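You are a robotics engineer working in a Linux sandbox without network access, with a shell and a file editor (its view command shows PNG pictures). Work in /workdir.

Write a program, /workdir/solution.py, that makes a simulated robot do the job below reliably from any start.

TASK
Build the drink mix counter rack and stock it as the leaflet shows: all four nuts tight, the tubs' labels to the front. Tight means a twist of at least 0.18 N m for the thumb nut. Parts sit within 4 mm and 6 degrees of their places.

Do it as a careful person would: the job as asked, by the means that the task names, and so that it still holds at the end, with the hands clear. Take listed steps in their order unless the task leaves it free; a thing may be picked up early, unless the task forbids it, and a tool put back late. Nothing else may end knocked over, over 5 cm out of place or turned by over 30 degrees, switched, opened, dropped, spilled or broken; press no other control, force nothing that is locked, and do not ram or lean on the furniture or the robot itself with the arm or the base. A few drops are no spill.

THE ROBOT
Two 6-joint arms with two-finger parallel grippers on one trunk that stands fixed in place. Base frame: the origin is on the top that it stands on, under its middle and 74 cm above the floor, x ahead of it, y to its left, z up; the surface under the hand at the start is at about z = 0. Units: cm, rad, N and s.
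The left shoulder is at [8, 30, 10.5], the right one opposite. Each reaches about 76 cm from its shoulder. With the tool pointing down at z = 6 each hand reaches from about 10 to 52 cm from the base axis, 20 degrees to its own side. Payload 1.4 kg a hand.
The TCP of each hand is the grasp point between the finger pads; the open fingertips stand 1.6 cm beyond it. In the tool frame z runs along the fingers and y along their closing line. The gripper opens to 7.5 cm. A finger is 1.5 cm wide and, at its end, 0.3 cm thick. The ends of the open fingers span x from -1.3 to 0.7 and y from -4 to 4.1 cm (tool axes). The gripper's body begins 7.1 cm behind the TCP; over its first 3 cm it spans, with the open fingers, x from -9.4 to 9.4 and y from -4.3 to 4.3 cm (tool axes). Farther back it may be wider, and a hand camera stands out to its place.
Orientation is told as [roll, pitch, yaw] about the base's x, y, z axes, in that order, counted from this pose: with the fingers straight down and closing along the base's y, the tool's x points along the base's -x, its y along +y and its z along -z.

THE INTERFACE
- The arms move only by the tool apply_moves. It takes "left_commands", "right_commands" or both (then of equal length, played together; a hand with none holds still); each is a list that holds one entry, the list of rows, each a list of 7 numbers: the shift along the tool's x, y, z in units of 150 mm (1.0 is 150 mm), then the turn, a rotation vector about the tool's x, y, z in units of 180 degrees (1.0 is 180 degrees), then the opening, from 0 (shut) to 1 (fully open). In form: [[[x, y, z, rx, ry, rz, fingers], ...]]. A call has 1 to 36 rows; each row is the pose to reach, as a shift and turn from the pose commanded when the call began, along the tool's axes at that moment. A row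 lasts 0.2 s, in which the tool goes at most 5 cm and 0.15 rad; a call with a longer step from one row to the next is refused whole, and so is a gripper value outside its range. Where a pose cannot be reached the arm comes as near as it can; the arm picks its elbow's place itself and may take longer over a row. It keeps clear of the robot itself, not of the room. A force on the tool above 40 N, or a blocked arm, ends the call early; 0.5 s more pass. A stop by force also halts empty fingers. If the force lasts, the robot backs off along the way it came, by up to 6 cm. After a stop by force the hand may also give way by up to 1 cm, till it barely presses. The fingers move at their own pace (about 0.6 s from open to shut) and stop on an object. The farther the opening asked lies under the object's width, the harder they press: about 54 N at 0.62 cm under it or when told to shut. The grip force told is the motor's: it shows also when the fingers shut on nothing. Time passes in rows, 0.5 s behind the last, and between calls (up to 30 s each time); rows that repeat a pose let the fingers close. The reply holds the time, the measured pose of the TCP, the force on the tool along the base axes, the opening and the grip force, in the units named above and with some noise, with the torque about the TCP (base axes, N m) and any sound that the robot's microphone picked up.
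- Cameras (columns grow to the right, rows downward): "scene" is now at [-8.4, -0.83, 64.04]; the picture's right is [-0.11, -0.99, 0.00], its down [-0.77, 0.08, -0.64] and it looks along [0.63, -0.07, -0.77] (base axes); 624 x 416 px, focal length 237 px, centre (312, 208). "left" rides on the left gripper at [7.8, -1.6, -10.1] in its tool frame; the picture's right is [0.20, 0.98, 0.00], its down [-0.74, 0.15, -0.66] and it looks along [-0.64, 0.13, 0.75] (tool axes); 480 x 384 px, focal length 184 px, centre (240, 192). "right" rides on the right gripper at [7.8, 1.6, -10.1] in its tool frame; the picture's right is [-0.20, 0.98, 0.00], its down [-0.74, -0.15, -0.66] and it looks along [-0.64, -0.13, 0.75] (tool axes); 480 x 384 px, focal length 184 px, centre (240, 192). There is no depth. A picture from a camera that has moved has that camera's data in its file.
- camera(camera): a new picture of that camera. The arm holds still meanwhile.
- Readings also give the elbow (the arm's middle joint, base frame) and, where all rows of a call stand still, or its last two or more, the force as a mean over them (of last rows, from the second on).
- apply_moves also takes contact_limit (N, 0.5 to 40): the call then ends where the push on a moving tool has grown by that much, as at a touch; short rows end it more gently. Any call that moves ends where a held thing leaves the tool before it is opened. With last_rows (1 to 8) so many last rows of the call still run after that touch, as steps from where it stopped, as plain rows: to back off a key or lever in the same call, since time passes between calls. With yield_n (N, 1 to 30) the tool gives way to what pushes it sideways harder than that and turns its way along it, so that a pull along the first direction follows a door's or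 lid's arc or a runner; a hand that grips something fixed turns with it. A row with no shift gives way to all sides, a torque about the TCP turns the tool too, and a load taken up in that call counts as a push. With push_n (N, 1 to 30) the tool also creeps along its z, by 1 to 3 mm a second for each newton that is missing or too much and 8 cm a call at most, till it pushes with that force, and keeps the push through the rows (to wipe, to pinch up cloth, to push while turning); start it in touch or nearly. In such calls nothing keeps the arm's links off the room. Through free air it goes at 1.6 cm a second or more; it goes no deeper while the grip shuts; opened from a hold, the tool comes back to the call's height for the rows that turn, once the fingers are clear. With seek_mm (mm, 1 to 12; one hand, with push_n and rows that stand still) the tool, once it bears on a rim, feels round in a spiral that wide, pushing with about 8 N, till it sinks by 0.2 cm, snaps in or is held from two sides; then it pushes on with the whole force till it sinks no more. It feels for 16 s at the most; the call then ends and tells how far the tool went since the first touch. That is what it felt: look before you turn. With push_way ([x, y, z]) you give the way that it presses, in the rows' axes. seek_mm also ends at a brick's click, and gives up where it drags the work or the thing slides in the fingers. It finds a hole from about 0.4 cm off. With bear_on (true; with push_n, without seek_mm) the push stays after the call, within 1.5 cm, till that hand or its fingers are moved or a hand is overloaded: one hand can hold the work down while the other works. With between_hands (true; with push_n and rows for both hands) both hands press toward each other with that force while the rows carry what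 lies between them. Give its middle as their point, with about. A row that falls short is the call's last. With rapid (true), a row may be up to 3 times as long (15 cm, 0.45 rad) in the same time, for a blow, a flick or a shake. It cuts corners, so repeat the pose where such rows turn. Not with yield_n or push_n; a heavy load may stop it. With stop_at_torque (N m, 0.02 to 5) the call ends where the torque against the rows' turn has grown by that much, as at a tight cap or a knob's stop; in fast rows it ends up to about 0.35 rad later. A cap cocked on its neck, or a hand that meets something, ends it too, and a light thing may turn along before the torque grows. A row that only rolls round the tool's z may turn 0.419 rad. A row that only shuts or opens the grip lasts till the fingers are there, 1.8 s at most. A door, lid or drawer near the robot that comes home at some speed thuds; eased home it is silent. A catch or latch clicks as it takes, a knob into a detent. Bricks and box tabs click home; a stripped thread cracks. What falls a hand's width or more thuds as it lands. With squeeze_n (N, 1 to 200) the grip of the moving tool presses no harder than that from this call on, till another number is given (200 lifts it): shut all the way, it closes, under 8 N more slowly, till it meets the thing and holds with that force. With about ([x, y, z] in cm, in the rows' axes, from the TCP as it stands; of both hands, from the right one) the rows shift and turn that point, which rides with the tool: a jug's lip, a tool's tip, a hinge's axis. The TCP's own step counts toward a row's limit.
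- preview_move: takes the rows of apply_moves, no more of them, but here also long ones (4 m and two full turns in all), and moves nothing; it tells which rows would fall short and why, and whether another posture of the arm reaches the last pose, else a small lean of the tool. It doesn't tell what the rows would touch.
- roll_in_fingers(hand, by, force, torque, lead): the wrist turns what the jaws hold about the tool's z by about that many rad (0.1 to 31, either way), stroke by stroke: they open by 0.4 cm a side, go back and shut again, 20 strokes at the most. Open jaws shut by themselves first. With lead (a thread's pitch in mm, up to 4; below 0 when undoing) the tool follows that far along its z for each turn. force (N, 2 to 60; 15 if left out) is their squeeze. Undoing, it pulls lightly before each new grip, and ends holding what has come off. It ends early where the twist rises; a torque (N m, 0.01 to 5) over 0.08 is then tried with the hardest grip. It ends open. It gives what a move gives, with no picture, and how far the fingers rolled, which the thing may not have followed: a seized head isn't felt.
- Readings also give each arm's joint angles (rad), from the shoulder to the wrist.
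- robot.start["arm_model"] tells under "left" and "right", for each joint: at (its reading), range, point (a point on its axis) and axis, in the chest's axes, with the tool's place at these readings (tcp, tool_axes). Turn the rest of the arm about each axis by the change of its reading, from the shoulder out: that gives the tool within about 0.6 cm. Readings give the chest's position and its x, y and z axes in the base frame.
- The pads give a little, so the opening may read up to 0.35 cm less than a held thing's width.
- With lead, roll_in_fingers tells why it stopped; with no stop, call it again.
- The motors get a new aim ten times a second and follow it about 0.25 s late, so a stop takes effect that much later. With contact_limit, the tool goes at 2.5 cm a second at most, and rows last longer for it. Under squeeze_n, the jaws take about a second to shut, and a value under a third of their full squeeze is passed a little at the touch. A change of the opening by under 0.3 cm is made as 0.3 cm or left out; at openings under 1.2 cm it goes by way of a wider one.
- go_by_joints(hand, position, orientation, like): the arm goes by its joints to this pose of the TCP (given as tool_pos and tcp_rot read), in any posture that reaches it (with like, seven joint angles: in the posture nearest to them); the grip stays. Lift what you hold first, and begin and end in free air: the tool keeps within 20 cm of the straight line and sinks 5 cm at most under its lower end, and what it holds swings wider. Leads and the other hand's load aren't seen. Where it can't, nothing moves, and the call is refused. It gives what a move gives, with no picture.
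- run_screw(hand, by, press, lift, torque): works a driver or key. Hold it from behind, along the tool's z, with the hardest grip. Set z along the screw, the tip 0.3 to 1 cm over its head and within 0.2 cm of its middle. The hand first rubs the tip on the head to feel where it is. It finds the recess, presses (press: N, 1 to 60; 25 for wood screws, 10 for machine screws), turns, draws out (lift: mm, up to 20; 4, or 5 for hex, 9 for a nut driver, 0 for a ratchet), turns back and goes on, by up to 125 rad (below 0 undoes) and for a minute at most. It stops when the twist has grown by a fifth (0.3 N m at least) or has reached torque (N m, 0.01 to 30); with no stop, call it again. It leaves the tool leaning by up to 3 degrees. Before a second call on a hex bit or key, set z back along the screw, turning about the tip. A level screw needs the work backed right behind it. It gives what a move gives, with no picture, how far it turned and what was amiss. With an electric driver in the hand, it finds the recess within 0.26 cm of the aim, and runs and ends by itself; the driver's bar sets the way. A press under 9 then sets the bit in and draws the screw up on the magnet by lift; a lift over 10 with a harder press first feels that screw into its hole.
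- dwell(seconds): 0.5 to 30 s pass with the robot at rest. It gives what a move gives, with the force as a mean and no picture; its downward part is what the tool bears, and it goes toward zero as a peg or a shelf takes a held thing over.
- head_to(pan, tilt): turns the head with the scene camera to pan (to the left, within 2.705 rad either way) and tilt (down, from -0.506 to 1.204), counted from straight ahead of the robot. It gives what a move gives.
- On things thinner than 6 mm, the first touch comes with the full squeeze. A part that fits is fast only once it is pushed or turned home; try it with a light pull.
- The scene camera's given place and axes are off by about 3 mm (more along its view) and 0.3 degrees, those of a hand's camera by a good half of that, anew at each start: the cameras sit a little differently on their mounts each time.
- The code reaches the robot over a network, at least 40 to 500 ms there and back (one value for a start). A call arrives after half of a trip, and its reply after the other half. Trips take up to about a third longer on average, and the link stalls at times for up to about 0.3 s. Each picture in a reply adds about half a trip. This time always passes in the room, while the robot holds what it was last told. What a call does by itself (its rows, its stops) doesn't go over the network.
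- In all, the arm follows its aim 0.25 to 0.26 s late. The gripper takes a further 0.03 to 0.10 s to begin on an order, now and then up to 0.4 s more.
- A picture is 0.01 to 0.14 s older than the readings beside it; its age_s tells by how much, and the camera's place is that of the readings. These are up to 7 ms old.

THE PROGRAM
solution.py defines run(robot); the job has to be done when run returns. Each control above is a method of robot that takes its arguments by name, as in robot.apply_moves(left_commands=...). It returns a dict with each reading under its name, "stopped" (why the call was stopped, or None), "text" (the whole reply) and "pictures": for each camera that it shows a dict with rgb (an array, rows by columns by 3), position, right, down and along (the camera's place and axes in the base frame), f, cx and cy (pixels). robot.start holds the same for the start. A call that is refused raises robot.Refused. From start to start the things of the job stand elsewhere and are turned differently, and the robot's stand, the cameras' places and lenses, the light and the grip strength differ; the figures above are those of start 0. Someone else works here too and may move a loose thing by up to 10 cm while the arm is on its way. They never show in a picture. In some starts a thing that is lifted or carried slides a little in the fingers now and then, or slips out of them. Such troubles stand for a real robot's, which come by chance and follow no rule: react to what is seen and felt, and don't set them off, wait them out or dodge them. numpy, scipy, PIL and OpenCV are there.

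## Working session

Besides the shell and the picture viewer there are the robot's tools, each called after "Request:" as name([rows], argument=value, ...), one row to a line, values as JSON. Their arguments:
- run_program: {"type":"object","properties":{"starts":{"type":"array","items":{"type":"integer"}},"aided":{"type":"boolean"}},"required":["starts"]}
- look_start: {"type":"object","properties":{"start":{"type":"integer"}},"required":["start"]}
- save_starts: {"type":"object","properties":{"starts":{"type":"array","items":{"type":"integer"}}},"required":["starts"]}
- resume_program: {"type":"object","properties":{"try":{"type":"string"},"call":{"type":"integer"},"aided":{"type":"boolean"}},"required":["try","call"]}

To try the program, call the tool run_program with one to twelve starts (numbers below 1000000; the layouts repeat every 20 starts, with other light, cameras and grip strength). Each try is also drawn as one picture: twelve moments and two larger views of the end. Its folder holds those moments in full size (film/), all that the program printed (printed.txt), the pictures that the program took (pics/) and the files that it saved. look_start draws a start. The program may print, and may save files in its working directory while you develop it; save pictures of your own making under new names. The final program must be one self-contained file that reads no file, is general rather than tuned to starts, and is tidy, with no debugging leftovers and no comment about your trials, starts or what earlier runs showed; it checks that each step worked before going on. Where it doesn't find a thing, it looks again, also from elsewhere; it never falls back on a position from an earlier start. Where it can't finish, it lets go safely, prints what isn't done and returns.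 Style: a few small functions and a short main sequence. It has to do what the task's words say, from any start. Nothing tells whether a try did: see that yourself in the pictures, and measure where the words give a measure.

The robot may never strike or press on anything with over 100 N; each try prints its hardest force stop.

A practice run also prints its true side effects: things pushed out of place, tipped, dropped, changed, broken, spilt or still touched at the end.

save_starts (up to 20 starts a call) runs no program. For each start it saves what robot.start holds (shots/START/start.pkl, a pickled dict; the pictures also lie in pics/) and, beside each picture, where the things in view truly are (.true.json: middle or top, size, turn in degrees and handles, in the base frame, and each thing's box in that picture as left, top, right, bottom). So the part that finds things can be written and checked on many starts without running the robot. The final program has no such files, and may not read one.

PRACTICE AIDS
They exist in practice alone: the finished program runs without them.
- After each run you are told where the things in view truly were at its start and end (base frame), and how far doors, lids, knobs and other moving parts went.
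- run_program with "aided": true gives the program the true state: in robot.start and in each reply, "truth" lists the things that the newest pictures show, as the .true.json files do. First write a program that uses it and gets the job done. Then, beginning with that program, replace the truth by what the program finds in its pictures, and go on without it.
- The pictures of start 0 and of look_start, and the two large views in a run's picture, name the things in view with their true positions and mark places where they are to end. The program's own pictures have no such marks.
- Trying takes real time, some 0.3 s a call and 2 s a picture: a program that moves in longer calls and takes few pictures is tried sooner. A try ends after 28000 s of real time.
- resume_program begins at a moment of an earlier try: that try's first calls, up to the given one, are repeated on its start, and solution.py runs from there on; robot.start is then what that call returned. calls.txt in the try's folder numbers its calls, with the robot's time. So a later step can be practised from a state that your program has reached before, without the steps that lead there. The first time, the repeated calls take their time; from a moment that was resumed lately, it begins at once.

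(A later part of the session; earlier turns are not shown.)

```bash
cd /workdir; cat src/h_build.py; cat src/e_find.py
```

```text
# ---------------------------------------------------------------- fitting the parts

def offset(thing, goal):
    """How the part lies against the goal, as a twist in the goal's axes."""
    return to_twist(inv(goal) @ thing.pose())


def about(point, motion):
    return shift(*point) @ motion @ shift(*-np.array(point))


def watch(world, arm, points, facing):
    """Brings the other hand's camera to where it sees these points of the work."""
    go_and_see(world, world.other(arm), points, 19, 3, facing)


def follow_load(world, arm, thing):
    """Makes sure that the held part shows, if need be to the other hand."""
    if not check_load(world, arm, thing):
        go_and_see(world, world.other(arm), top_of(thing), 20, 3)
        if not check_load(world, arm, thing):
            raise Trouble(f"the {thing} does not show in the fingers")


def enter(world, arm, thing, way, corner, depth, enough=0.3):
    """Lowers the held part till that corner of it is deep enough in its fit; way(height) gives its pose with the
    corner that high above the rim. Where it lands on the rim, it is lifted and aimed anew."""
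    def tool(height):
        return way(height) @ inv(thing.mean)

    def miss():
        return carry(thing.pose(), corner) - carry(way(0), corner)

    for _ in range(8):
        arm.slide(tool(0.6))
        follow_load(world, arm, thing)
        arm.settle(tool(0.35), 0.1)
        log("   hover", miss(), offset(thing, way(0)) / spread(1, 1))
        arm.advance(tool(-depth))
        follow_load(world, arm, thing)
        log("   down ", miss(), offset(thing, way(0)) / spread(1, 1))
        if miss()[2] < -enough:
            return
        arm.advance(way(0.5) @ inv(way(0)) @ arm.pose())
    raise Trouble(f"the {thing} does not go in")


def leave(world, arm, thing, seat, play):
    """Lets go of a part of the rack, and looks whether it stays in its seat."""
    base, other = world.the("base"), world.other(arm)
    let_go(world, arm, thing, base, play)
    spin = turn(z=offset(thing, seat)[5] * thing.shape.round)
    thing.seat = inv(base.pose()) @ seat
    thing.put(base, thing.seat @ spin, play * 2)
    seen = any([shows(world, eye, thing) for eye in ([arm] if other.is_parked() else [other, arm])])
    log("   end  ", offset(thing, seat) / spread(1, 1), seen, label_doubt(thing))
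    if not seen or not sits(world, thing) or thing.kind == "tub" and label_doubt(thing) > 4:
        inspect(world, thing)
        log("   end  ", offset(thing, seat) / spread(1, 1), seen, label_doubt(thing))
    thing.placed = sits(world, thing)
    if not thing.placed:
        raise Trouble(f"the {thing} does not sit right")


def sits(world, thing, slack=1.0):
    miss = offset(thing, world.the("base").pose() @ thing.seat) / slack
    aside, above = {"nut": (0.5, 0.7), "tub": (0.3, 0.3)}.get(thing.kind, (0.5, 0.3))
    return norm(miss[:2]) < aside and abs(miss[2]) < above and norm(miss[3:5 if thing.kind == "nut" else 6]) < 4.5 * DEG


def inspect(world, thing):
    """Looks at a part of the rack from the front, to make sure that it is there."""
    for arm in sorted(world.arms, key=lambda arm: norm(arm.pivots[0, :2] - thing.place()[:2])):
        go_and_see(world, world.work_with(arm), top_of(thing), 18, 3, -world.the("base").pose()[:3, 1])
        if shows(world, arm, thing):
            return
    thing.missing, thing.placed = True, False
    raise Trouble(f"the {thing} is not at its place")


IN_CHANNEL = spread((0.08, 0.1, 0.03), (0.15, 0.6, 0.4))


def fit_frame(world, side):
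    base, depth, corner = world.the("base"), CHANNEL_TOP - PLATE, (0, 8.5, 0)

    def goal(y=0.0, z=0.0, tilt=0.0):
        return base.pose() @ channel(side) @ shift(0, y, z) @ about(corner, turn(x=-tilt * DEG))

    _, frame, arm, _, _ = pick(world, world.loose("frame")[:1], [(goal(-0.8, 0.5, 4.5), 0)])
    carry_over(world, arm, frame, lambda: goal(-0.8, depth, 4.5), 0)
    watch(world, arm, carry(goal(), grid([0], (-8, -4, 0, 4, 8), (2, 5))), -side * base.pose()[:3, 0])
    enter(world, arm, frame, lambda height: goal(-0.8, depth + height, 4.5), corner, 1.0)
    for y, z, tilt in ((0.6, 0.7, 4.5), (0.5, 0.2, 0), (0, -0.6, 0)):
        arm.advance(goal(y, z, tilt) @ inv(frame.mean))
        check_load(world, arm, frame)
        log("   step ", offset(frame, goal()) / spread(1, 1))
    leave(world, arm, frame, goal(), IN_CHANNEL)


def frame_at(world, side):
    """The frame that stands on this side of the base."""
    return max((t for t in world.all("frame") if t.placed), key=lambda t: side * t.mean[0, 3])


def stud(world, side, level):
    """The pose of a stud's foot."""
    return frame_at(world, side).pose() @ shift(0, *STEPS[level])


def across(left, right):
    """The level pose half way between two places, with its x toward the second."""
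    return planar(*(left + right)[:2] / 2, np.arctan2(*(right - left)[1::-1]), (left + right)[2] / 2)


def slanting(side, first, second, inward=0.0):
    """A pose across the rack, raised by `first` over the frame on that side and by `second` over the other."""
    return shift(-side * inward, 0, (first + second) / 2) @ turn(y=side * (second - first) / (2 * SPAN))


def take_across(world, kind, home):
    """Takes a part that goes across the rack either way round. Returns the arm, the part, the rack's side on which
    the hand's camera will be, and the part's turn."""
    goals = [(home @ turn(z=angle), 0) for angle in (0, np.pi)]
    plan = pick(world, world.loose(kind), goals)
    flip = inv(home) @ plan.goal
    return plan.arm, plan.thing, np.sign((flip @ plan.grasp)[0, 0]), flip


ON_STUDS = spread((0.08, 0.08, 0.03), (0.3, 0.15, 0.4))


def fit_shelf(world, level):
    def home():
        return across(*[stud(world, side, level)[:3, 3] for side in (-1, 1)])

    arm, shelf, side, flip = take_across(world, "shelf", home())

    def goal(first, second):
        return home() @ slanting(side, first, second) @ flip

    carry_over(world, arm, shelf, lambda: goal(STUD, STUD + 1.2), 0)
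    watch(world, arm, carry(home(), grid(-side * np.array([4, 8, 10.7, 12.5]), (-2.8, 0, 2.8), [STUD + 1])), -home()[:3, 1])
    holes = carry(flip, [(side * SPAN, 0, 0), (-side * SPAN, 0, 0)])
    for frame in world.all("frame"):
        frame.play = spread((0.08, 0.1, 0.03), (0.15, 1.5, 0.4))
    enter(world, arm, shelf, lambda height: goal(STUD + height, STUD + height + 1.2), holes[0], 0.8)
    enter(world, arm, shelf, lambda height: goal(STUD - 0.9, STUD + height), holes[1], 0.9)
    arm.advance(goal(-0.4, -0.4) @ inv(shelf.mean))
    check_load(world, arm, shelf)
    log("   in   ", offset(shelf, goal(0, 0)) / spread(1, 1))
    leave(world, arm, shelf, goal(0, 0), ON_STUDS)


IN_SLOTS = spread((0.12, 0.06, 0.04), (0.8, 0.15, 0.2))


def fit_sign(world):
    def home():
        return across(*[carry(frame_at(world, side).pose(), (0, SLOT_Y, SLOT_BOTTOM - NOTCH)) for side in (-1, 1)])

    depth = POST_TOP - SLOT_BOTTOM
    arm, sign, side, flip = take_across(world, "sign", home() @ shift(z=depth))

    def goal(first, second, inward=0.0):
        return home() @ about((0, 0, NOTCH), slanting(side, first, second, inward)) @ flip

    carry_over(world, arm, sign, lambda: goal(depth, depth + 2.6, 0.6), 0)
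    watch(world, arm, carry(home(), grid(-side * np.array([4, 8, 10.7, 12.5]), [0], (3, 5, 8))),
          -home()[:3, 1] - side * home()[:3, 0])
    ears = carry(flip, [(side * SPAN, 0, NOTCH), (-side * SPAN, 0, NOTCH)])
    enter(world, arm, sign, lambda height: goal(depth + height, depth + height + 2.6, 0.6), ears[0], 0.9)
    arm.advance(goal(1.6, depth + 1.7, -0.35) @ inv(sign.mean))
    enter(world, arm, sign, lambda height: goal(1.6, depth + height, -0.35), ears[1], 1.0)
    for waypoint in ((1.6, 1.7, 0.5), (0.1, 1.7, 0.5), (0, 1.7, -0.5), (-0.4, -0.5, -0.3)):
        arm.advance(goal(*waypoint) @ inv(sign.mean))
        check_load(world, arm, sign)
        log("   step ", offset(sign, goal(*waypoint)) / spread(1, 1))
    leave(world, arm, sign, goal(0, 0), IN_SLOTS)


# ---------------------------------------------------------------- finding the parts

def grid(*axes):
    return np.array(list(itertools.product(*axes)), float)


def ring(radius, z, count=8):
    return np.array([(radius * np.cos(a), radius * np.sin(a), z) for a in np.arange(count) * 2 * np.pi / count])


# Ranges of log(red / green), log(blue / green) and log(green), each counted from the table's.
TINTS = {"grey": ((-0.2, -0.03), (0.07, 0.4), (-0.15, 0.9)), "dark": ((-0.3, 0), (0.05, 0.45), (-3, -0.1)),
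         "white": ((-0.12, 0.03), (0.04, 0.3), (0.2, 1.2)), "teal": ((-2, -0.2), (-0.1, 0.4), (-1.5, 0.3)),
         "brass": ((0.02, 0.4), (-3, -0.35), (-1.3, 0.8)),
         "lemon": ((-0.12, 0.15), (-3, -0.35), (-0.6, 1)), "orange": ((0.16, 0.9), (-3, -0.35), (-1.2, 0.6))}
IN_HOLDER = [("frame", shift(5.2, 0, PLATE)), ("frame", shift(0, 0, PLATE)), ("sign", planar(-5.2, 0, np.pi / 2, PLATE))]
PLAY_IN_SLOT = {"frame": spread((0.1, 0.15, 0.03), (0.2, 1.2, 0.5)), "sign": spread((0.4, 0.1, 0.03), (2, 0.2, 0.4))}
ASKEW = {"frame": spread((0.3, 1.2, 0.5), (5, 4, 1.5)), "sign": spread((1.5, 0.3, 0.6), (6, 4, 1.5))}
# For each kind: a tint, points that show it, and their weight. Points of negative weight must not show it.
# A round part is taken to have its -y toward the camera.
PATCHES = {
    "base": [("grey", grid((-8, -4, 0, 4, 8), (-8, -4, 0, 4, 8.5), [PLATE]), 0.6),
             ("dark", grid((-SPAN, SPAN), range(-7, 9, 3), [1.8]), 0.4),
             ("grey", grid((-8, -4, 0, 4, 8), (-11.5, 12), [PLATE]), -0.3)],
    "holder": [("teal", grid([-5.2], range(-11, 12, 2), (3.5, 7.5)), 0.5),
               ("dark", np.r_[grid((0, 5.2), [7.6], range(4, 20, 3)), grid((0, 5.2), range(-7, 8, 3), [3])], 0.5)],
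    "shelf": [("white", grid(np.linspace(-11.7, 11.7, 9), (-1.7, 0, 1.7), [0.6]), 1),
              ("white", np.r_[grid((-10.5, 0, 10.5), (-4, 4), [0.4]), grid((-14, 14), (-2, 0, 2), [0.4])], -0.7)],
    **{flavour: [(flavour, grid((-1.3, 0, 1.3), [-1.9], (4.8, 5.3, 5.8)), 0.7), (flavour, ring(1.3, TUB_HEIGHT), 0.3),
                 (flavour, grid((-3.2, 3.2), (-1, 1), (4, 6)), -0.5)] for flavour in ("lemon", "orange")},
    "nut": [("brass", ring(0.8, 1.3), 1), ("brass", ring(2.4, 1), -0.8)],
    "frame": [("dark", np.r_[grid([0], range(-7, 9, 3), [0.9]), grid([0], [7.6], range(3, 19, 3)),
                             grid([0], [0.2], (3, 6, 9)), [(0, -7, 2.7), (0, -3, 2.7), (0, 4, 9.3)]], 1),
              ("dark", np.r_[grid([0], [4], (4, 6, 13, 17)), grid([0], (-4, 10.5), (7, 10))], -0.5)],
}
LOOSE = {"base": [None], "holder": [None], "shelf": [None] * 2, "tub": ["lemon", "orange"] * 3, "nut": [None] * 4}
FARTHEST = {"base": 50, "holder": 56, "shelf": 52, "tub": 66, "nut": 54, "frame": 60, "sign": 60}
CONVINCING = {"base": 1.1, "holder": 1.25, "shelf": 1.05, "tub": 1.25, "nut": 1.6, "frame": 1.25}
TABLE = grid(np.arange(-3, 71, 0.6), np.arange(-60, 58, 0.6), [0])


class Colours:
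    """A view's colours, counted from those of the table, and where the arms hide it."""

    def __init__(self, world, view):
        self.view, self.to_camera = view, inv(view.owner.camera_pose())
        arms = np.uint8(~view.free)
        for ball in world.balls_in(view):
            centre = carry(self.to_camera, ball[:3])
            if centre[2] > ball[3]:
                cv2.circle(arms, np.int32(view.project(centre)), int(view.focal * ball[3] / centre[2]), 1, -1)
        self.free = arms == 0
        red, green, blue = np.log(view.smooth + 6).transpose(2, 0, 1)
        self.logs = np.dstack([red - green, blue - green, green])
        values, shown = self.at(self.logs, grid(range(0, 52), range(-40, 40), [0]))
        if shown.any():
            self.logs -= np.median(values[shown], axis=0)

    def at(self, image, points):
        """The image's values at these points of the room, and which of them show."""
        points = carry(self.to_camera, points)
        index = self.view.index(self.view.project(points))
        return image[index], self.free[index] & (points[..., 2] > 3)

    def tint(self, name):
        low, high = np.array(TINTS[name]).T
        return cv2.GaussianBlur(np.float32(((self.logs > low) & (self.logs < high)).all(2)), (0, 0), 0.7)

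    def outline_fits(self, shape, poses):
        """From 0 to 1: how well the shape's edges lie on the picture's at each of these poses."""
        poses, fits = self.to_camera @ poses, np.zeros(len(poses))
        eyes = -np.einsum("nij,ni->nj", poses[:, :3, :3], poses[:, :3, 3])
        sides = np.round(1.5 * eyes / norm(eyes, axis=1, keepdims=True)) @ (1, 5, 25)
        for group in (sides == side for side in np.unique(sides)):
            eye = eyes[group].mean(0)
            middles, halves = shape.edges(eye)
            some = RANDOM.permutation(np.flatnonzero(~shape.hides(eye, middles)))[:80]
            points, ends = (carry_each(poses[group], p[some]) for p in (middles, middles + halves))
            pixels, cap = self.view.project(points), self.view.focal * (0.5 if shape.round else 1) / norm(points, axis=2)
            fits[group] = 1 - self.view.mismatch(pixels, self.view.project(ends) - pixels, cap + 1)
        return fits

    def poses_to_try(self, thing, places, rest):
        if thing.shape.round and abs(rest[2, 2]) > 0.99:
            x, y, _ = (self.view.owner.camera_pose()[:3, 3] - places).T
            yaws = np.arctan2(x, -y)
        else:
            if thing.kind != "nut":
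                places = places[np.unique(np.round(places / 1.3), axis=0, return_index=True)[1]]
            yaws = np.arange(0, 180 if thing.kind in ("base", "shelf") else 360, 15 if thing.shape.round else 7.5) * DEG
            places, yaws = np.repeat(places, len(yaws), 0), np.tile(yaws, len(places))
        poses = planar_each(*places.T[:2], yaws) @ resting(thing.shape, rest)
        poses[:, 2, 3] += places[:, 2]
        return poses

    def likely_poses(self, thing, places, rest):
        """The poses at these places that suit the part best by colour and outline, with their colour's score."""
        poses, scores = self.poses_to_try(thing, places, rest), 0
        for name, points, weight in PATCHES[thing.flavour or thing.kind]:
            values, shown = self.at(self.tint(name), carry_each(poses, points))
            scores += weight * np.where(shown, values, 0.3).mean(1)
        best = np.argsort(-scores)[:min(8000, (scores > 0.3).sum())]
        poses, scores = poses[best], scores[best]
        merits, marks = scores + 1.5 * self.outline_fits(thing.shape, poses), carry_each(poses, grid([0], [0], (0, 5)))
        for _ in range(10 if upright(rest) else 5):
            if merits.any():
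                best = merits.argmax()
                yield poses[best], scores[best]
                merits[norm(marks - marks[best], axis=2).max(1) < 2.5] = 0

    def front_shows(self, base):
        """Above zero if the orange edge lies where the base's front is taken to be."""
        redness = []
        for side in (-1, 1):
            points = grid(range(-11, 12), side * np.arange(9.1, 10, 0.2), [0.7]).reshape(23, -1, 3)
            values, shown = self.at(self.logs[..., 0] - 0.3 * self.logs[..., 1], carry(base.pose(), points))
            redness.append(np.median(np.where(shown, values, 0.1).max(1)))
        return redness[0] - redness[1]


def free_places(world, thing, within, anyhow):
    """Where the part may lie: on the table, or if it may have fallen anyhow, on the other parts' floors too."""
    others = [t for t in world.things if not t.lost and not t.rides_on(thing)]
    floors = [carry(t.pose(), grid(*map(np.arange, t.shape.low[0, :2], t.shape.high[0, :2], (0.6, 0.6)),
                                   set(t.shape.high[:2, 2])))
              for t in others if anyhow and t.kind in ("base", "holder", "shelf")]
    places = np.concatenate([TABLE, *floors])
    places = places[norm(places[:, :2] - thing.place()[:2], axis=1) < within]
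    places = places[places[:, 0] < FARTHEST[thing.kind] + 12 * anyhow]
    places = places[(world.right_end - 6 < places[:, 1]) & (places[:, 1] < world.left_end + 6)]
    for place in thing.ruled_out:
        places = places[norm(places[:, :2] - place[:2], axis=1) > 2]
    for other in others:
        places = places[other.shape.distance(carry(inv(other.pose()), places + [0, 0, 1])) > 0.9]
    if "leaflet" in world.fixtures:
        x, y, _ = (places - world.fixtures["leaflet"][1][:3, 3]).T
        places = places[(x < 1.5) | (abs(y) > 21)]
    return places


def search(world, view, thing, within=np.inf, needed=FITS, anyhow=False):
    """Looks for a loose part at most that far from its last place; anyhow: it may have fallen. Tells if it was found."""
    places = free_places(world, thing, within, anyhow)
    rests = RESTS[thing.kind] + LEANING.get(thing.kind, []) if anyhow else RESTS[thing.kind][:1]
    colours, sight, belief = Colours(world, view), world.sight(view), world.belief
    group, last = [t for t in world.things if t.rides_on(thing)], thing.pose()
    before, results = (belief.means(), belief.cov.copy(), thing.parent, thing.missing), []
    for guess, score in [found for rest in rests if len(places) for found in colours.likely_poses(thing, places, rest)]:
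        if results and score < max(results)[0] - 1.1 - 2 * anyhow:
            continue
        if thing.kind == "base" and guess[:2, 0] @ last[:2, 0] < 0:
            guess = guess @ turn(z=np.pi)
        thing.put(None, guess, ON_TABLE * [2, 2, 1, 1, 1, 2.5] if upright(guess) else TUMBLED)
        thing.missing = False
        if not upright(guess):
            thing.rest_on(carry(guess, thing.shape.middles)[:, 2].min())
        seen = fit(belief, sight, group, needed).get(thing)
        merit = score + seen.quality + anyhow * seen.evidence() if seen and seen.fits and seen.count > 25 else 0
        alone = all(t is thing or t.lost or norm(t.place() - thing.place()) > 2 for t in world.all(thing.kind))
        if alone and merit > CONVINCING[thing.kind] + 0.2 * anyhow:
            merit += 0.05 * upright(guess) - 0.01 * anyhow * norm(guess[:2, 3] - last[:2, 3])
            results.append((merit, len(results), belief.means(), belief.cov))
        belief.set_means(before[0])
        belief.cov, thing.parent, thing.missing = before[1].copy(), *before[2:]
    if results:
        *_, means, belief.cov = max(results)
        belief.set_means(means)
        back = inv(thing.mean) @ last
        thing.mean = thing.mean @ turn(z=thing.shape.round * np.arctan2(back[1, 0] - back[0, 1], back[0, 0] + back[1, 1]))
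        thing.parent, thing.missing, thing.placed, thing.confirmed, thing.clues = None, False, False, False, 0.0
        thing.play = ON_TABLE if upright(thing.pose()) else TUMBLED
    return bool(results)


def survey(world, things, anyhow=False):
    """Searches for these parts with the scene camera, also turning the head. Returns those not found."""
    pan, tilt = world.robot.start["head pan, tilt"] + RANDOM.normal(size=2) * 0.1 * (world.troubles > 0)
    for more_pan, more_tilt in ((0, 0), (-0.4, -0.1), (0.4, 0)):
        world.robot.head_to(pan=pan + more_pan, tilt=min(tilt + more_tilt, 1.2))
        view = world.view(world.head)
        world.study(view)
        things = [thing for thing in things if not search(world, view, thing, anyhow=anyhow)]
        if not things:
            break
    return things


def expect_parts(world):
    """Enters the parts of the job, all still missing."""
    for kind, flavours in LOOSE.items():
        for flavour in flavours:
            world.add(kind, np.eye(4), flavour=flavour)
    for kind, local in IN_HOLDER:
        world.add(kind, local, PLAY_IN_SLOT[kind], world.the("holder")).missing = False


def find_bounds(world, colours):
    """Marks the leaflet that leans behind the tubs, and the neighbours' things on either side, as being in the way."""
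    places = np.array([t.place() for t in world.things if not t.lost])
    world.right_end, world.left_end = places[:, 1].min() - 7, max(41, places[:, 1].max() + 7)
    xs, middle = np.arange(44, 62, 0.5), world.the("base").place()[1] + 3
    paleness = colours.at(colours.logs[..., 1:].sum(2), grid(xs, middle + np.arange(-18, 19), [0]))[0].reshape(len(xs), -1)
    foot = xs[np.median(paleness[3:] - paleness[:-3], axis=1).argmax()]
    world.fixtures["leaflet"] = LEAFLET, shift(foot - 1, middle) @ turn(y=22 * DEG)
    world.fence(world.right_end, world.left_end)


# A tub's wall by bearing from the middle of its label and by height, and where that wall is printed white.
BEARING, HEIGHT = np.meshgrid(np.arange(360), np.arange(0.9, 4.2, 0.2))
WALL = np.dstack([2.02 * np.sin(BEARING * DEG), -2.02 * np.cos(BEARING * DEG), HEIGHT])
WHITE = (abs((BEARING + 179.5) % 360 - 180) < 52) | (abs(BEARING - 123.5) < 35.5) & (abs(HEIGHT - 2.53) < 1.33)


def read_label(world, view, tub):
    """Adds to the tub's clues how badly each of its turns explains the picture, and turns it to the best."""
    T, camera = tub.pose(), view.owner.camera_pose()
    points, outward = carry(T, WALL), (WALL * [0.5, 0.5, 0]) @ T[:3, :3].T
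    rays = camera[:3, 3] - points
    distance, pixels = norm(rays, axis=2), view.project(carry(inv(camera), points))
    facing = (rays * outward).sum(2) / distance
    shown = (facing > 0.2) & view.free[view.index(pixels)]
    if shown.sum() < 200 or distance.mean() > 40:
        return
    shown[shown] = ~hidden(camera[:3, 3], (points + 0.15 * outward)[shown], world.solids(), world.balls_in(view))
    rgb = cv2.remap(np.float32(view.rgb), np.float32(pixels), None, cv2.INTER_LINEAR) + 5
    white = np.clip((rgb[..., 2] / rgb[..., :2].max(2) - 0.35) / 0.5, 0, 1)
    against = shown * facing ** 2 * (20 / distance) ** 3 * (1 - 2 * white)
    tub.clues = tub.clues + np.fft.irfft(np.fft.rfft(against) * np.fft.rfft(WHITE).conj()).mean(0)
    best = int(gaussian_filter1d(tub.clues, 2, mode="wrap").argmin())
    tub.mean, tub.clues = tub.mean @ turn(z=best * DEG), np.roll(tub.clues - tub.clues[best], -best)


def label_doubt(tub):
    """By how many degrees the tub's turn may be off."""
    return abs(np.arange(-180, 180))[np.roll(tub.clues * np.ones(360), 180) < 0.6].max()
```

```bash
cd /workdir; cat src/f_handle.py
```

```text
# ---------------------------------------------------------------- looking

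def viewpoints(world, arm, point, distance, margin, count):
    """Free motor angles from which the hand's camera has that point in the open half of its picture, and its places."""
    T = np.array([pointing((0, 0, 0), arm.bearing(point) + yaw, pitch, roll) for yaw, pitch, roll
                  in RANDOM.uniform((-80, -5, -20), (80, 85, 20), (count, 3)) * DEG])
    rays = arm.lens.rays(RANDOM.uniform((170, 70), (310, 140), (count, 2)))
    rays *= distance * RANDOM.uniform(0.85, 1.2, (count, 1)) / norm(rays, axis=1, keepdims=True)
    T[:, :3, 3] = point - (T[:, :3, :3] @ carry(arm.true_mount(), rays)[..., None])[..., 0]
    Q, room = arm.solve(T)
    good = room > 0.08
    if good.any():
        good[good] = world.clearance(arm, Q[good], cap=margin) >= margin
    return Q[good], (T[good] @ arm.true_mount())[:, :3, 3]


def go_and_see(world, arm, points, distance=20, margin=2.5, facing=(0, 0, 0)):
    """Takes the hand's camera, if it can, to where these points show, best from the side that `facing` points to."""
    middle, other = points.mean(0), world.other(arm)
    for farther, share, count, laziness in ((1, 1, 500, 0.04), (1.4, 1, 800, 0.2), (1.2, 0.6, 2000, 0.04),
                                            (1.9, 0.6, 2000, 0.5)):
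        Q, eyes = (part[:60] for part in viewpoints(world, arm, middle, distance * farther, margin * share, count))
        if len(Q):
            balls = other.balls(other.q, other.gap)[0]
            merit = np.array([1 - hidden(eye, points, world.solids(), balls).mean() for eye in eyes])
            merit += np.minimum(arm.room(Q), 0.3) / 2 - laziness * norm(Q - arm.q, axis=1)
            merit += 0.5 * (eyes - middle) @ facing / norm(eyes - middle, axis=1)
            if world.go(arm, Q[np.argsort(-merit)[:3]], min(margin, 4)):
                return
    log("TROUBLE no viewpoint")


def top_of(thing):
    return carry(thing.pose(), thing.shape.points[:: 1 + len(thing.shape.points) // 40] + [0, 0, 0.1])


def shows(world, arm, wanted):
    """Takes a picture; true if the part is in it. Loose parts that fit it badly are sought near their places."""
    view = world.view(arm)
    seen = world.study(view, [wanted])
    for thing in [t for t in world.things if t.parent is None and not t.lost]:
        sighting = seen.get(thing)
        quality, plain = (sighting.quality, sighting.plain() and sighting.count > 35) if sighting else (0, False)
        absent = wanted.rides_on(thing) and not any(t in seen and seen[t].fits for t in (thing, wanted))
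        if absent or plain and quality < (0.75 if thing.kind == "shelf" else 0.4):
            anyhow = not upright(thing.pose()) or thing.place()[2] > 0.3
            if search(world, view, thing, 13, max(FITS, quality + 0.12), anyhow) and wanted.rides_on(thing):
                seen = world.study(view, [wanted])
    return wanted in seen and seen[wanted].fits


def nearer_arm(world, place):
    return min(world.arms, key=lambda arm: norm(arm.pivots[0, :2] - place[:2]))


def search_near(world, place, things, within=np.inf, anyhow=False, distance=30):
    """Searches for these parts with a hand's camera over that place. Returns those not found."""
    arm = world.work_with(nearer_arm(world, place))
    go_and_see(world, arm, place * [1, 1, 0] + ring(distance / 5, 1.5), distance)
    view = world.view(arm)
    world.study(view)
    return [thing for thing in things if not search(world, view, thing, within, anyhow=anyhow)]


def stations(world):
    """Places over which the hands' cameras see the whole table between them."""
    return [place for place in grid((16, 42), (20, 38, 0, -20, -40), [0]) if world.right_end < place[1] < world.left_end]


def sweep(world, things):
    """Searches the whole table for these parts with the hands' cameras. Returns those not found."""
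    for place in stations(world):
        things = things and search_near(world, place, things)
    return things


def vacant_slots(world, thing):
    """Where a frame or the sign can stand, as (parent, pose in it): in the holder, then in the rack."""
    in_rack = {"frame": [channel(1), channel(-1)], "sign": [shift(0, CHANNEL_Y + SLOT_Y, PLATE + SLOT_BOTTOM - NOTCH)]}
    slots = [(world.the("holder"), local) for kind, local in IN_HOLDER if kind == thing.kind]
    slots += [(world.the("base"), local) for local in in_rack.get(thing.kind, [])]
    return [(parent, local) for parent, local in slots if not world.at(thing.kind, parent.pose() @ local)]


def stands_in_slot(world, thing):
    """Looks whether a lost frame or sign stands in a slot near its last place, even askew."""
    last = thing.pose()
    for parent, local in vacant_slots(world, thing):
        if norm(carry(parent.pose(), local[:3, 3]) - last[:3, 3]) < 8:
            thing.put(parent, local, ASKEW[thing.kind])
            thing.missing = False
            arm = world.work_with(nearer_arm(world, thing.place()))
            go_and_see(world, arm, top_of(thing), 24, 4, thing.pose()[:3, int(thing.kind == "sign")] * -0.5)
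            if shows(world, arm, thing):
                return True
            thing.put(None, last, TUMBLED)
            thing.missing = True
    return False


def lies_there(world, thing):
    """Searches from near by for a part that may have fallen over, close to its place."""
    return not search_near(world, thing.place(), [thing], 4.5, True, 15 + thing.shape.radius)


def find_again(world, thing):
    """Looks for a part that is not where it was: near by, then from the head, then everywhere."""
    def found_from(place):
        if place is not None:
            return not search_near(world, place, [thing], 18 + norm(place - last[:3, 3]), anyhow)
        for arm in world.arms:
            world.park(arm)
        return not survey(world, [thing], anyhow)

    thing = thing.parent if thing.parent is world.the("holder") else thing
    thing.attach(None)
    last, anyhow = thing.pose(), thing.kind not in ("base", "holder")
    thing.missing, thing.placed, thing.ruled_out = True, False, []
    if stands_in_slot(world, thing):
        return
    for place in (last[:3, 3], last[:3, 3], None, None, *stations(world)):
        if found_from(place):
            if not anyhow or lies_there(world, thing):
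                thing.ruled_out = []
                return
            thing.ruled_out.append(thing.place())
            thing.mean, thing.missing = last, True
    raise Trouble(f"the {thing} is not to be found")


def look_at(world, thing, facing=(-0.9, 0, 0.5)):
    """Looks at a loose part from near by, and searches for it if it is not there."""
    arm = world.work_with(nearer_arm(world, thing.place()))
    go_and_see(world, arm, top_of(thing), 17 + thing.shape.radius / 2, 3, np.array(facing))
    if not shows(world, arm, thing):
        find_again(world, thing)


def calibrate(world, arm):
    """Looks at the parts from several sides, till the arm's model agrees with the pictures."""
    world.work_with(arm)
    targets = sorted((t for t in world.things if not t.parent and not t.lost),
                     key=lambda t: norm(t.place()[:2] - arm.pivots[0, :2]))
    base, good = world.the("base"), 0
    for k, target in enumerate([base, base, *targets[:8:2], base, *targets[1:8:2], base]):
        distance, margin = (36, 7) if good < 1 else (27, 5) if good < 3 else (20, 3)
        go_and_see(world, arm, top_of(target), distance, margin, np.array([0, arm.sign * (-1) ** k * 0.6, 0]))
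        view = world.view(arm)
        seen = world.study(view)
        good += sum(s.count for s in seen.values() if s.fits) > 150
        if base in seen and seen[base].fits and Colours(world, view).front_shows(base) < -0.15:
            base.put(None, base.pose() @ turn(z=np.pi), ON_TABLE)
            world.study(view)
        if good >= 7:
            return
    if good < 4:
        raise Trouble(f"the {arm.side} hand's camera does not make out the parts")


# ---------------------------------------------------------------- taking and setting down

class Grip(NamedTuple):
    """A part's least and greatest width between the fingers, their opening round it, and their squeeze."""
    least: float
    most: float
    opening: float
    squeeze: float = 200


GRIPS = {"base": Grip(2.14, 2.14, 3.9), "frame": Grip(1.2, 1.8, 2.8), "shelf": Grip(5.6, 5.6, 7.1),
         "sign": Grip(0.4, 0.4, 2.4), "nut": Grip(1.5, 2.54, 3.75), "tub": Grip(4.04, 4.26, 5.45, 25)}
BACK, ABOVE, RELEASE = 6.0, 2.5, 0.7
IN_HAND = spread((0.2, 0.08, 0.2), (1.2, 3, 1.2))
HAND_CORNERS = np.array([(0, 0, TIP, 1), (-10, 0, -6.3, 1), (9, 0, -10, 1), (0, 0, -30, 1)])
ALL_ROUND = np.arange(0, 360, 15)
AWKWARD, REGRASP = 3.2, 1.0


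def touching(point, depth, *degrees):
    """A tool pose with this yaw, pitch and roll, whose fingertips reach that far past the point."""
    return pointing(point, *np.radians(degrees)) @ shift(z=depth - TIP)


def unzip(pairs):
    return tuple(map(np.array, zip(*pairs)))


@functools.cache
def grasps(kind):
    """Tool poses in the part's frame, each with a cost. The steep ones are for parts that have fallen over."""
    pairs = itertools.product
    if kind == "base":
        return [(touching((x, y, 2.05), 0.7, yaw, pitch), pitch / 60)
                for x, y, yaw, pitch in pairs((-SPAN, SPAN), (-6.5, 0, 7), (-90, 90), (0, 15, 30))]
    if kind == "frame":
        return ([(touching((0, 0.2, 8.6), 1.6, 90, pitch), abs(pitch - 30) / 60) for pitch in range(10, 55, 5)]
                + [(touching((0, 0.22, 5.6), 0.1, yaw, pitch), 2)
                   for yaw, pitch in pairs((0, 180), (-90, -70, -55, -50, 62, 68, 75, 90))])
    if kind == "shelf":
        return [(touching((side * x, 0, 1.1), 0.8, 90 + side * 90, pitch), pitch / 60 + (x < 3) * (2 - x / 4))
                for side, x, pitch in pairs((-1, 1), (3, 0, -4), range(0, 40, 5)) if x > 0 or pitch < 20]
    if kind == "sign":
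        return [(touching((side * x, 0, 6.2), 1.2, 90 + side * 90, pitch), abs(x - 2) / 15 + pitch / 100)
                for side, x, pitch in pairs((-1, 1), range(-4, 9, 2), range(20, 55, 5)) if x > 0 or pitch < 40]
    if kind == "nut":
        return ([(touching((0, 0, 1.1), 0.75 if abs(pitch) < 125 else 0.05, yaw, pitch), min(1.5, abs(pitch) / 40))
                 for yaw, pitch in pairs(ALL_ROUND, range(-170, 181, 10))]
                + [(touching((0, 0, 1.1), 0.55, *angles), 1.8) for angles in pairs(ALL_ROUND, (-30, -20), (-10, 10))])
    return [(touching((0, 0, 5.4), 1.2, yaw, pitch), abs(pitch) / 100 + (not 0 <= pitch <= 50))
            for yaw, pitch in pairs(ALL_ROUND, range(-150, 151, 10))]


def tool_efforts(world, arm, thing, tools, opening):
    """What it costs the arm to go to these tool poses, and to lift or draw back from them. After troubles it dares more."""
    costs, chosen = np.full(len(tools), np.inf), np.flatnonzero(arm.solve(tools)[1] > 0.01)
    if len(chosen):
        tools = tools[chosen]
        Q, room = arm.solve(np.stack([tools, shift(z=ABOVE) @ tools, tools @ shift(z=-ABOVE)], 1))
        clear = world.clearance(arm, Q, opening, [thing], bare=True, cap=1.0)
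        room, clear = room.reshape(-1, 3).min(1), clear.reshape(-1, 3).min(1)
        good = (room > 0.01) & (clear > -0.07 * world.troubles)
        costs[chosen] = np.where(good, 2 - np.minimum(room / 0.25, 1) - clear - 5 * np.minimum(clear, 0), np.inf)
    return costs


def efforts(world, arm, thing, poses, holds, taking=True, slope=0.25):
    """For each pose of the part and each hold, the arm's cost of taking or leaving it there. The fingers' closing
    line may have that slope."""
    poses, holds, grip = np.array(poses), np.array(holds), GRIPS[thing.kind]
    heights = np.einsum("ni,mij->nmj", poses[:, 2], holds)
    n, m = np.nonzero((abs(heights[..., 1]) < slope) & ((heights @ HAND_CORNERS.T).min(2) > 0))
    tools, costs = poses[n] @ holds[m], np.full(heights.shape[:2], np.inf)
    if len(tools):
        keys = np.round(tools.reshape(-1, 16) @ np.sqrt(np.arange(16) + np.pi), 7)
        _, distinct, which = np.unique(keys, return_index=True, return_inverse=True)
        opening = grip.opening if taking else grip.most + RELEASE
        costs[n, m] = np.concatenate([tool_efforts(world, arm, thing, tools[some], opening)
                                      for some in np.array_split(distinct, len(distinct) // 500 + 1)])[which]
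    return costs + 2 * heights[..., 1] ** 2


def taking_costs(world, thing, poses):
    """For each pose of the part, the least cost of taking it."""
    holds, costs = unzip(grasps(thing.kind))
    return np.min([costs + efforts(world, arm, thing, poses, holds) for arm in world.arms], axis=(0, 2))


class Plan(NamedTuple):
    cost: float
    thing: Thing
    arm: Arm = None
    grasp: np.ndarray = None
    goal: np.ndarray = None


def cheapest(plans):
    return min(plans, key=lambda plan: plan.cost)


def best_plan(world, thing, goals, options=None):
    """The cheapest plan for moving the part to one of the goals, which are (pose, cost). After troubles it varies."""
    plans, held = [Plan(np.inf, thing)], isinstance(thing.parent, Arm)
    holds, costs = unzip([(inv(thing.mean), 0)] if held else options or grasps(thing.kind))
    effort = functools.partial(efforts, world, slope=0.65 if thing.kind == "tub" else 0.25)
    costs = costs + RANDOM.exponential(0.3 * world.troubles, len(costs))
    for arm in [] if not goals else [thing.parent] if held else world.arms:
        taking = costs if held else costs + effort(arm, thing, [thing.pose()], holds)[0]
        usable, (poses, goal_costs) = np.isfinite(taking), unzip(goals)
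        if usable.any():
            totals = taking[usable] + effort(arm, thing, poses, holds[usable], False) + goal_costs[:, None]
            for k in np.argsort(totals.min(0))[:15]:
                grasp, goal = holds[usable][k], totals[:, k].argmin()
                if held or totals[goal, k] == np.inf or arm.is_let(thing.pose() @ grasp, GRIPS[thing.kind].opening):
                    plans.append(Plan(totals[goal, k], thing, arm, grasp, poses[goal]))
                    break
    return cheapest(plans)


def lying_poses(thing):
    """The ways in which the part may be laid down at the origin: as usual, or if it has fallen over, anyhow."""
    T = thing.pose()
    spin = np.arctan2(-T[2, 0], -T[2, 1]) if thing.shape.round and abs(T[2, 2]) < 0.95 else 0
    return [turn(z=yaw * DEG) @ resting(thing.shape, rest) @ turn(z=spin) for yaw in ALL_ROUND
            for rest in RESTS[thing.kind] if upright(rest) or not upright(T)]


def free_spots(world, thing, users, avoid=()):
    """Poses on the table, with costs, at a few places within easy reach of each of these arms."""
    def costs_at(places, lyings):
        poses = np.array([shift(*place) for place in places])[:, None] @ lyings
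        points = carry_each(poses.reshape(-1, 4, 4), thing.shape.points[::3])
        room = world.gaps(np.pad(points, ((0, 0), (0, 0), (0, 1))), [thing], 6.0)
        if len(avoid):
            room = np.minimum(room, KDTree(avoid[:, :2]).query(points[..., :2])[0].min(1) - 1)
        crowding = np.where(room > 0.9, (6 - room) * 0.4 + 2 * (room < 1.5), np.inf).reshape(len(places), -1)
        return poses, crowding + norm(places - thing.place(), axis=1)[:, None] / 60

    lyings, spots = np.array(lying_poses(thing)), []
    table = grid(np.arange(8, 44, 2.0), np.arange(world.right_end + 4, world.left_end - 4, 2.0), [0])
    for user in users if len(lyings) else ():
        places = table[abs(norm(table[:, :2] - user.pivots[0, :2], axis=1) - 30) < 10]
        costs = costs_at(places, lyings[:1] if thing.shape.round else lyings[:12])[1].min(1)
        for _ in range(6):
            best = places[[costs.argmin()]]
            spots += [spot for spot in zip(*(part[0] for part in costs_at(best, lyings))) if spot[1] < np.inf]
            costs[norm(places - best, axis=1) < 7] += 10
    return spots


def stages(world, thing, goals):
    """Poses on the table, each with the cost of getting the part on from there to a goal, by further regrasps too."""
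    spots = free_spots(world, thing, world.arms)
    if not spots:
        return []
    (poses, costs), (ends, end_costs), (holds, hold_costs) = map(unzip, (spots, goals, grasps(thing.kind)))
    there = np.array([efforts(world, arm, thing, poses, holds) for arm in world.arms])
    onward = np.array([(efforts(world, arm, thing, ends, holds, False) + end_costs[:, None]).min(0) for arm in world.arms])
    for _ in range(4):
        values = costs + REGRASP + (there + (onward + hold_costs)[:, None]).min((0, 2))
        onward = np.minimum(onward, (there + values[:, None]).min(1))
    return [stage for stage in zip(poses, values) if stage[1] < np.inf]


def reach(world, arm, *tools):
    """Goes to the first of these tool poses that is free and within reach."""
    Q, room = arm.solve(np.array(tools))
    if room.max() < 0:
        raise Trouble(f"the {arm.side} hand cannot reach there")
    merit = np.minimum(room, 0.02) * 200 + world.clearance(arm, Q, cap=0.5)
    if not world.go(arm, [Q[k] for k in np.argsort(-merit, kind="stable") if room[k] >= 0]):
        raise Trouble(f"the {arm.side} arm finds no free way")


def holds_it(arm, thing):
    return GRIPS[thing.kind].least - 0.45 < arm.gap < GRIPS[thing.kind].most + 0.3


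def close_in(world, arm, thing, grasp):
    """Grips the part, after looking whether it is still there."""
    arm.grip(GRIPS[thing.kind].opening)
    planned = thing.pose() @ grasp
    reach(world, arm, *[planned @ shift(z=-back) for back in (BACK, 4, ABOVE)])
    if thing.kind == "nut" and not thing.parent:
        search(world, world.view(arm), thing, 2, anyhow=True)
    if not shows(world, arm, thing):
        find_again(world, thing)
        raise Trouble(f"the {thing} was not at its place")
    if norm((thing.pose() @ grasp - planned)[:3] * [10, 10, 10, 1]) > 2.5:
        raise Trouble(f"the {thing} has been moved")
    arm.slide(thing.pose() @ grasp @ shift(z=-ABOVE))
    if not shows(world, arm, thing) or arm.miss(thing.pose() @ grasp @ shift(z=-ABOVE)) > 1.2:
        raise Trouble(f"the {thing} has been moved")
    arm.settle(thing.pose() @ grasp @ shift(z=-ABOVE), 0.3)
    arm.advance(thing.pose() @ grasp)
    if arm.miss(thing.pose() @ grasp) < 1.2:
        arm.settle(thing.pose() @ grasp, 0.2)
    if arm.miss(thing.pose() @ grasp) > 0.6:
        raise Trouble(f"the fingers do not get round the {thing}")
    arm.grip(0, GRIPS[thing.kind].squeeze)
    if not holds_it(arm, thing):
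        raise Trouble(f"the fingers missed the {thing}")


def take(world, plan):
    cost, thing, arm, grasp, _ = plan
    if cost == np.inf:
        raise Trouble(f"neither hand can take the {thing} to its place")
    if thing.parent is not world.work_with(arm):
        close_in(world, arm, thing, grasp)
        thing.clasp(arm, grasp, IN_HAND)
        thing.placed, thing.clues = False, thing.clues * 0.5
        arm.slide(shift(z=ABOVE) @ arm.pose(), 0.7)
    check_load(world, arm, thing)


def let_go(world, arm, thing, parent, play):
    """Leaves the part with its new parent, and draws the hand back."""
    arm.grip(min(GRIPS[thing.kind].most, arm.gap + 0.35) + RELEASE)
    thing.attach(parent)
    thing.play = play
    back_off(world, arm)


def back_off(world, arm):
    """Draws the empty hand back by the freest of a few straight ways."""
    here = arm.pose()
    ends = [end for way in (4.5, 3, 1.5) for end in (here @ shift(z=-way), shift(z=way) @ here,
                                                     arm.lifted(here @ shift(z=-way / 2), way / 2, 0.035 * way))]
    Q, room = arm.solve([between(here, end, part) for end in ends for part in (0.3, 0.6, 1)], arm.q)
    merits = np.minimum(world.clearance(arm, Q), [0.2, 0.5, 1] * len(ends)) + 100 * np.minimum(room, 0)
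    arm.slide(ends[np.argmax(merits.reshape(-1, 3).sum(1) - 0.02 * np.arange(len(ends)))], 0.8)


def check_load(world, arm, thing):
    """Feels whether the part is still in the fingers and looks how it lies there. Tells if it showed."""
    if not holds_it(arm, thing):
        raise Trouble(f"the {thing} slipped out of the fingers")
    other = world.other(arm)
    thing.loosen(thing.play * 0.3)
    return any([shows(world, eye, thing) for eye in ([arm] if other.is_parked() else [other, arm])])


def carry_over(world, arm, thing, goal, height):
    """Carries the held part to a little over that height above the goal, which is a function giving its pose."""
    reach(world, arm, *[shift(z=height + more) @ goal() @ inv(thing.mean) for more in (2.5, 1.2, 0.3)])
    check_load(world, arm, thing)


def move_on_table(world, plan):
    _, thing, arm, _, goal = plan
    take(world, plan)
    carry_over(world, arm, thing, lambda: goal, 0.5)
    arm.slide(shift(z=0.8) @ goal @ inv(thing.mean))
    arm.advance(shift(z=-0.1) @ goal @ inv(thing.mean))
    let_go(world, arm, thing, None, ON_TABLE)
    if upright(goal):
        thing.loosen(spread(0.1, 1))
        thing.pin(planar(*thing.place()[:2], yaw_of(thing.pose())), spread((99, 99, 0.03), (0.1, 0.1, 999)))
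    if not (shows(world, arm, thing) if upright(goal) else lies_there(world, thing)):
        find_again(world, thing)


def pinches(thing):
    """Tool poses in the part's frame from all sides, however it lies, each with a cost."""
    middle = carry(thing.pose(), thing.shape.centre)
    return [(inv(thing.pose()) @ touching(middle, 0.3, yaw, pitch, roll), pitch / 100)
            for yaw, pitch, roll in itertools.product(ALL_ROUND, range(-15, 61, 15), (-12, 0, 12))]


def make_room(world, thing):
    """For a part that no hand can get at: looks at it anew, and dares to go nearer to the neighbours' things. After
    that, sets aside the loose part next to it, or pulls a nut out by any grip."""
    look_at(world, thing)
    y, points = thing.place()[1], carry(thing.pose(), thing.shape.points)
    world.fence(min(world.right_end, y - 8), max(world.left_end, y + 6))
    others = [t for t in world.things if t is not thing and not t.parent and t.kind in ("nut", "tub", "shelf")]
    for other in sorted(others, key=lambda t: cdist([t.place()], points).min())[:3 * (world.troubles > 0)]:
        around = np.concatenate([points + offset for offset in ring(7, 0)])
        plan = best_plan(world, other, free_spots(world, other, world.arms, around))
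        if plan.cost < np.inf and cdist([other.place()], points).min() < 14:
            return move_on_table(world, plan)
    if thing.kind == "nut":
        move_on_table(world, best_plan(world, thing, free_spots(world, thing, world.arms), pinches(thing)))


def pick(world, things, goals):
    """Takes one of these parts so that it can be set at one of the goals. If need be it is first laid down
    elsewhere or otherwise turned."""
    things = [t for t in things if isinstance(t.parent, Arm) or norm(t.place() - goals[0][0][:3, 3]) < 3.5] or things
    plan = cheapest(best_plan(world, thing, goals) for thing in things)
    for _ in range(5):
        if plan.cost < AWKWARD:
            break
        staging = cheapest(best_plan(world, thing, stages(world, thing, goals)) for thing in things)
        log("   plan", round(plan.cost, 2), "staging", round(staging.cost, 2), staging.arm and (staging.arm.side, staging.goal[:3, 3], round(lean_of(staging.goal) / DEG)))
        if staging.cost >= plan.cost:
            break
        move_on_table(world, staging)
        things = [staging.thing]
        plan = best_plan(world, staging.thing, goals)
    log("   plan", round(plan.cost, 2), plan.arm and (plan.arm.side, round(lean_of(plan.grasp @ DOWN) / DEG)))
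    if plan.cost == np.inf and not isinstance(plan.thing.parent, Arm):
        make_room(world, plan.thing)
    take(world, plan)
    return plan
```

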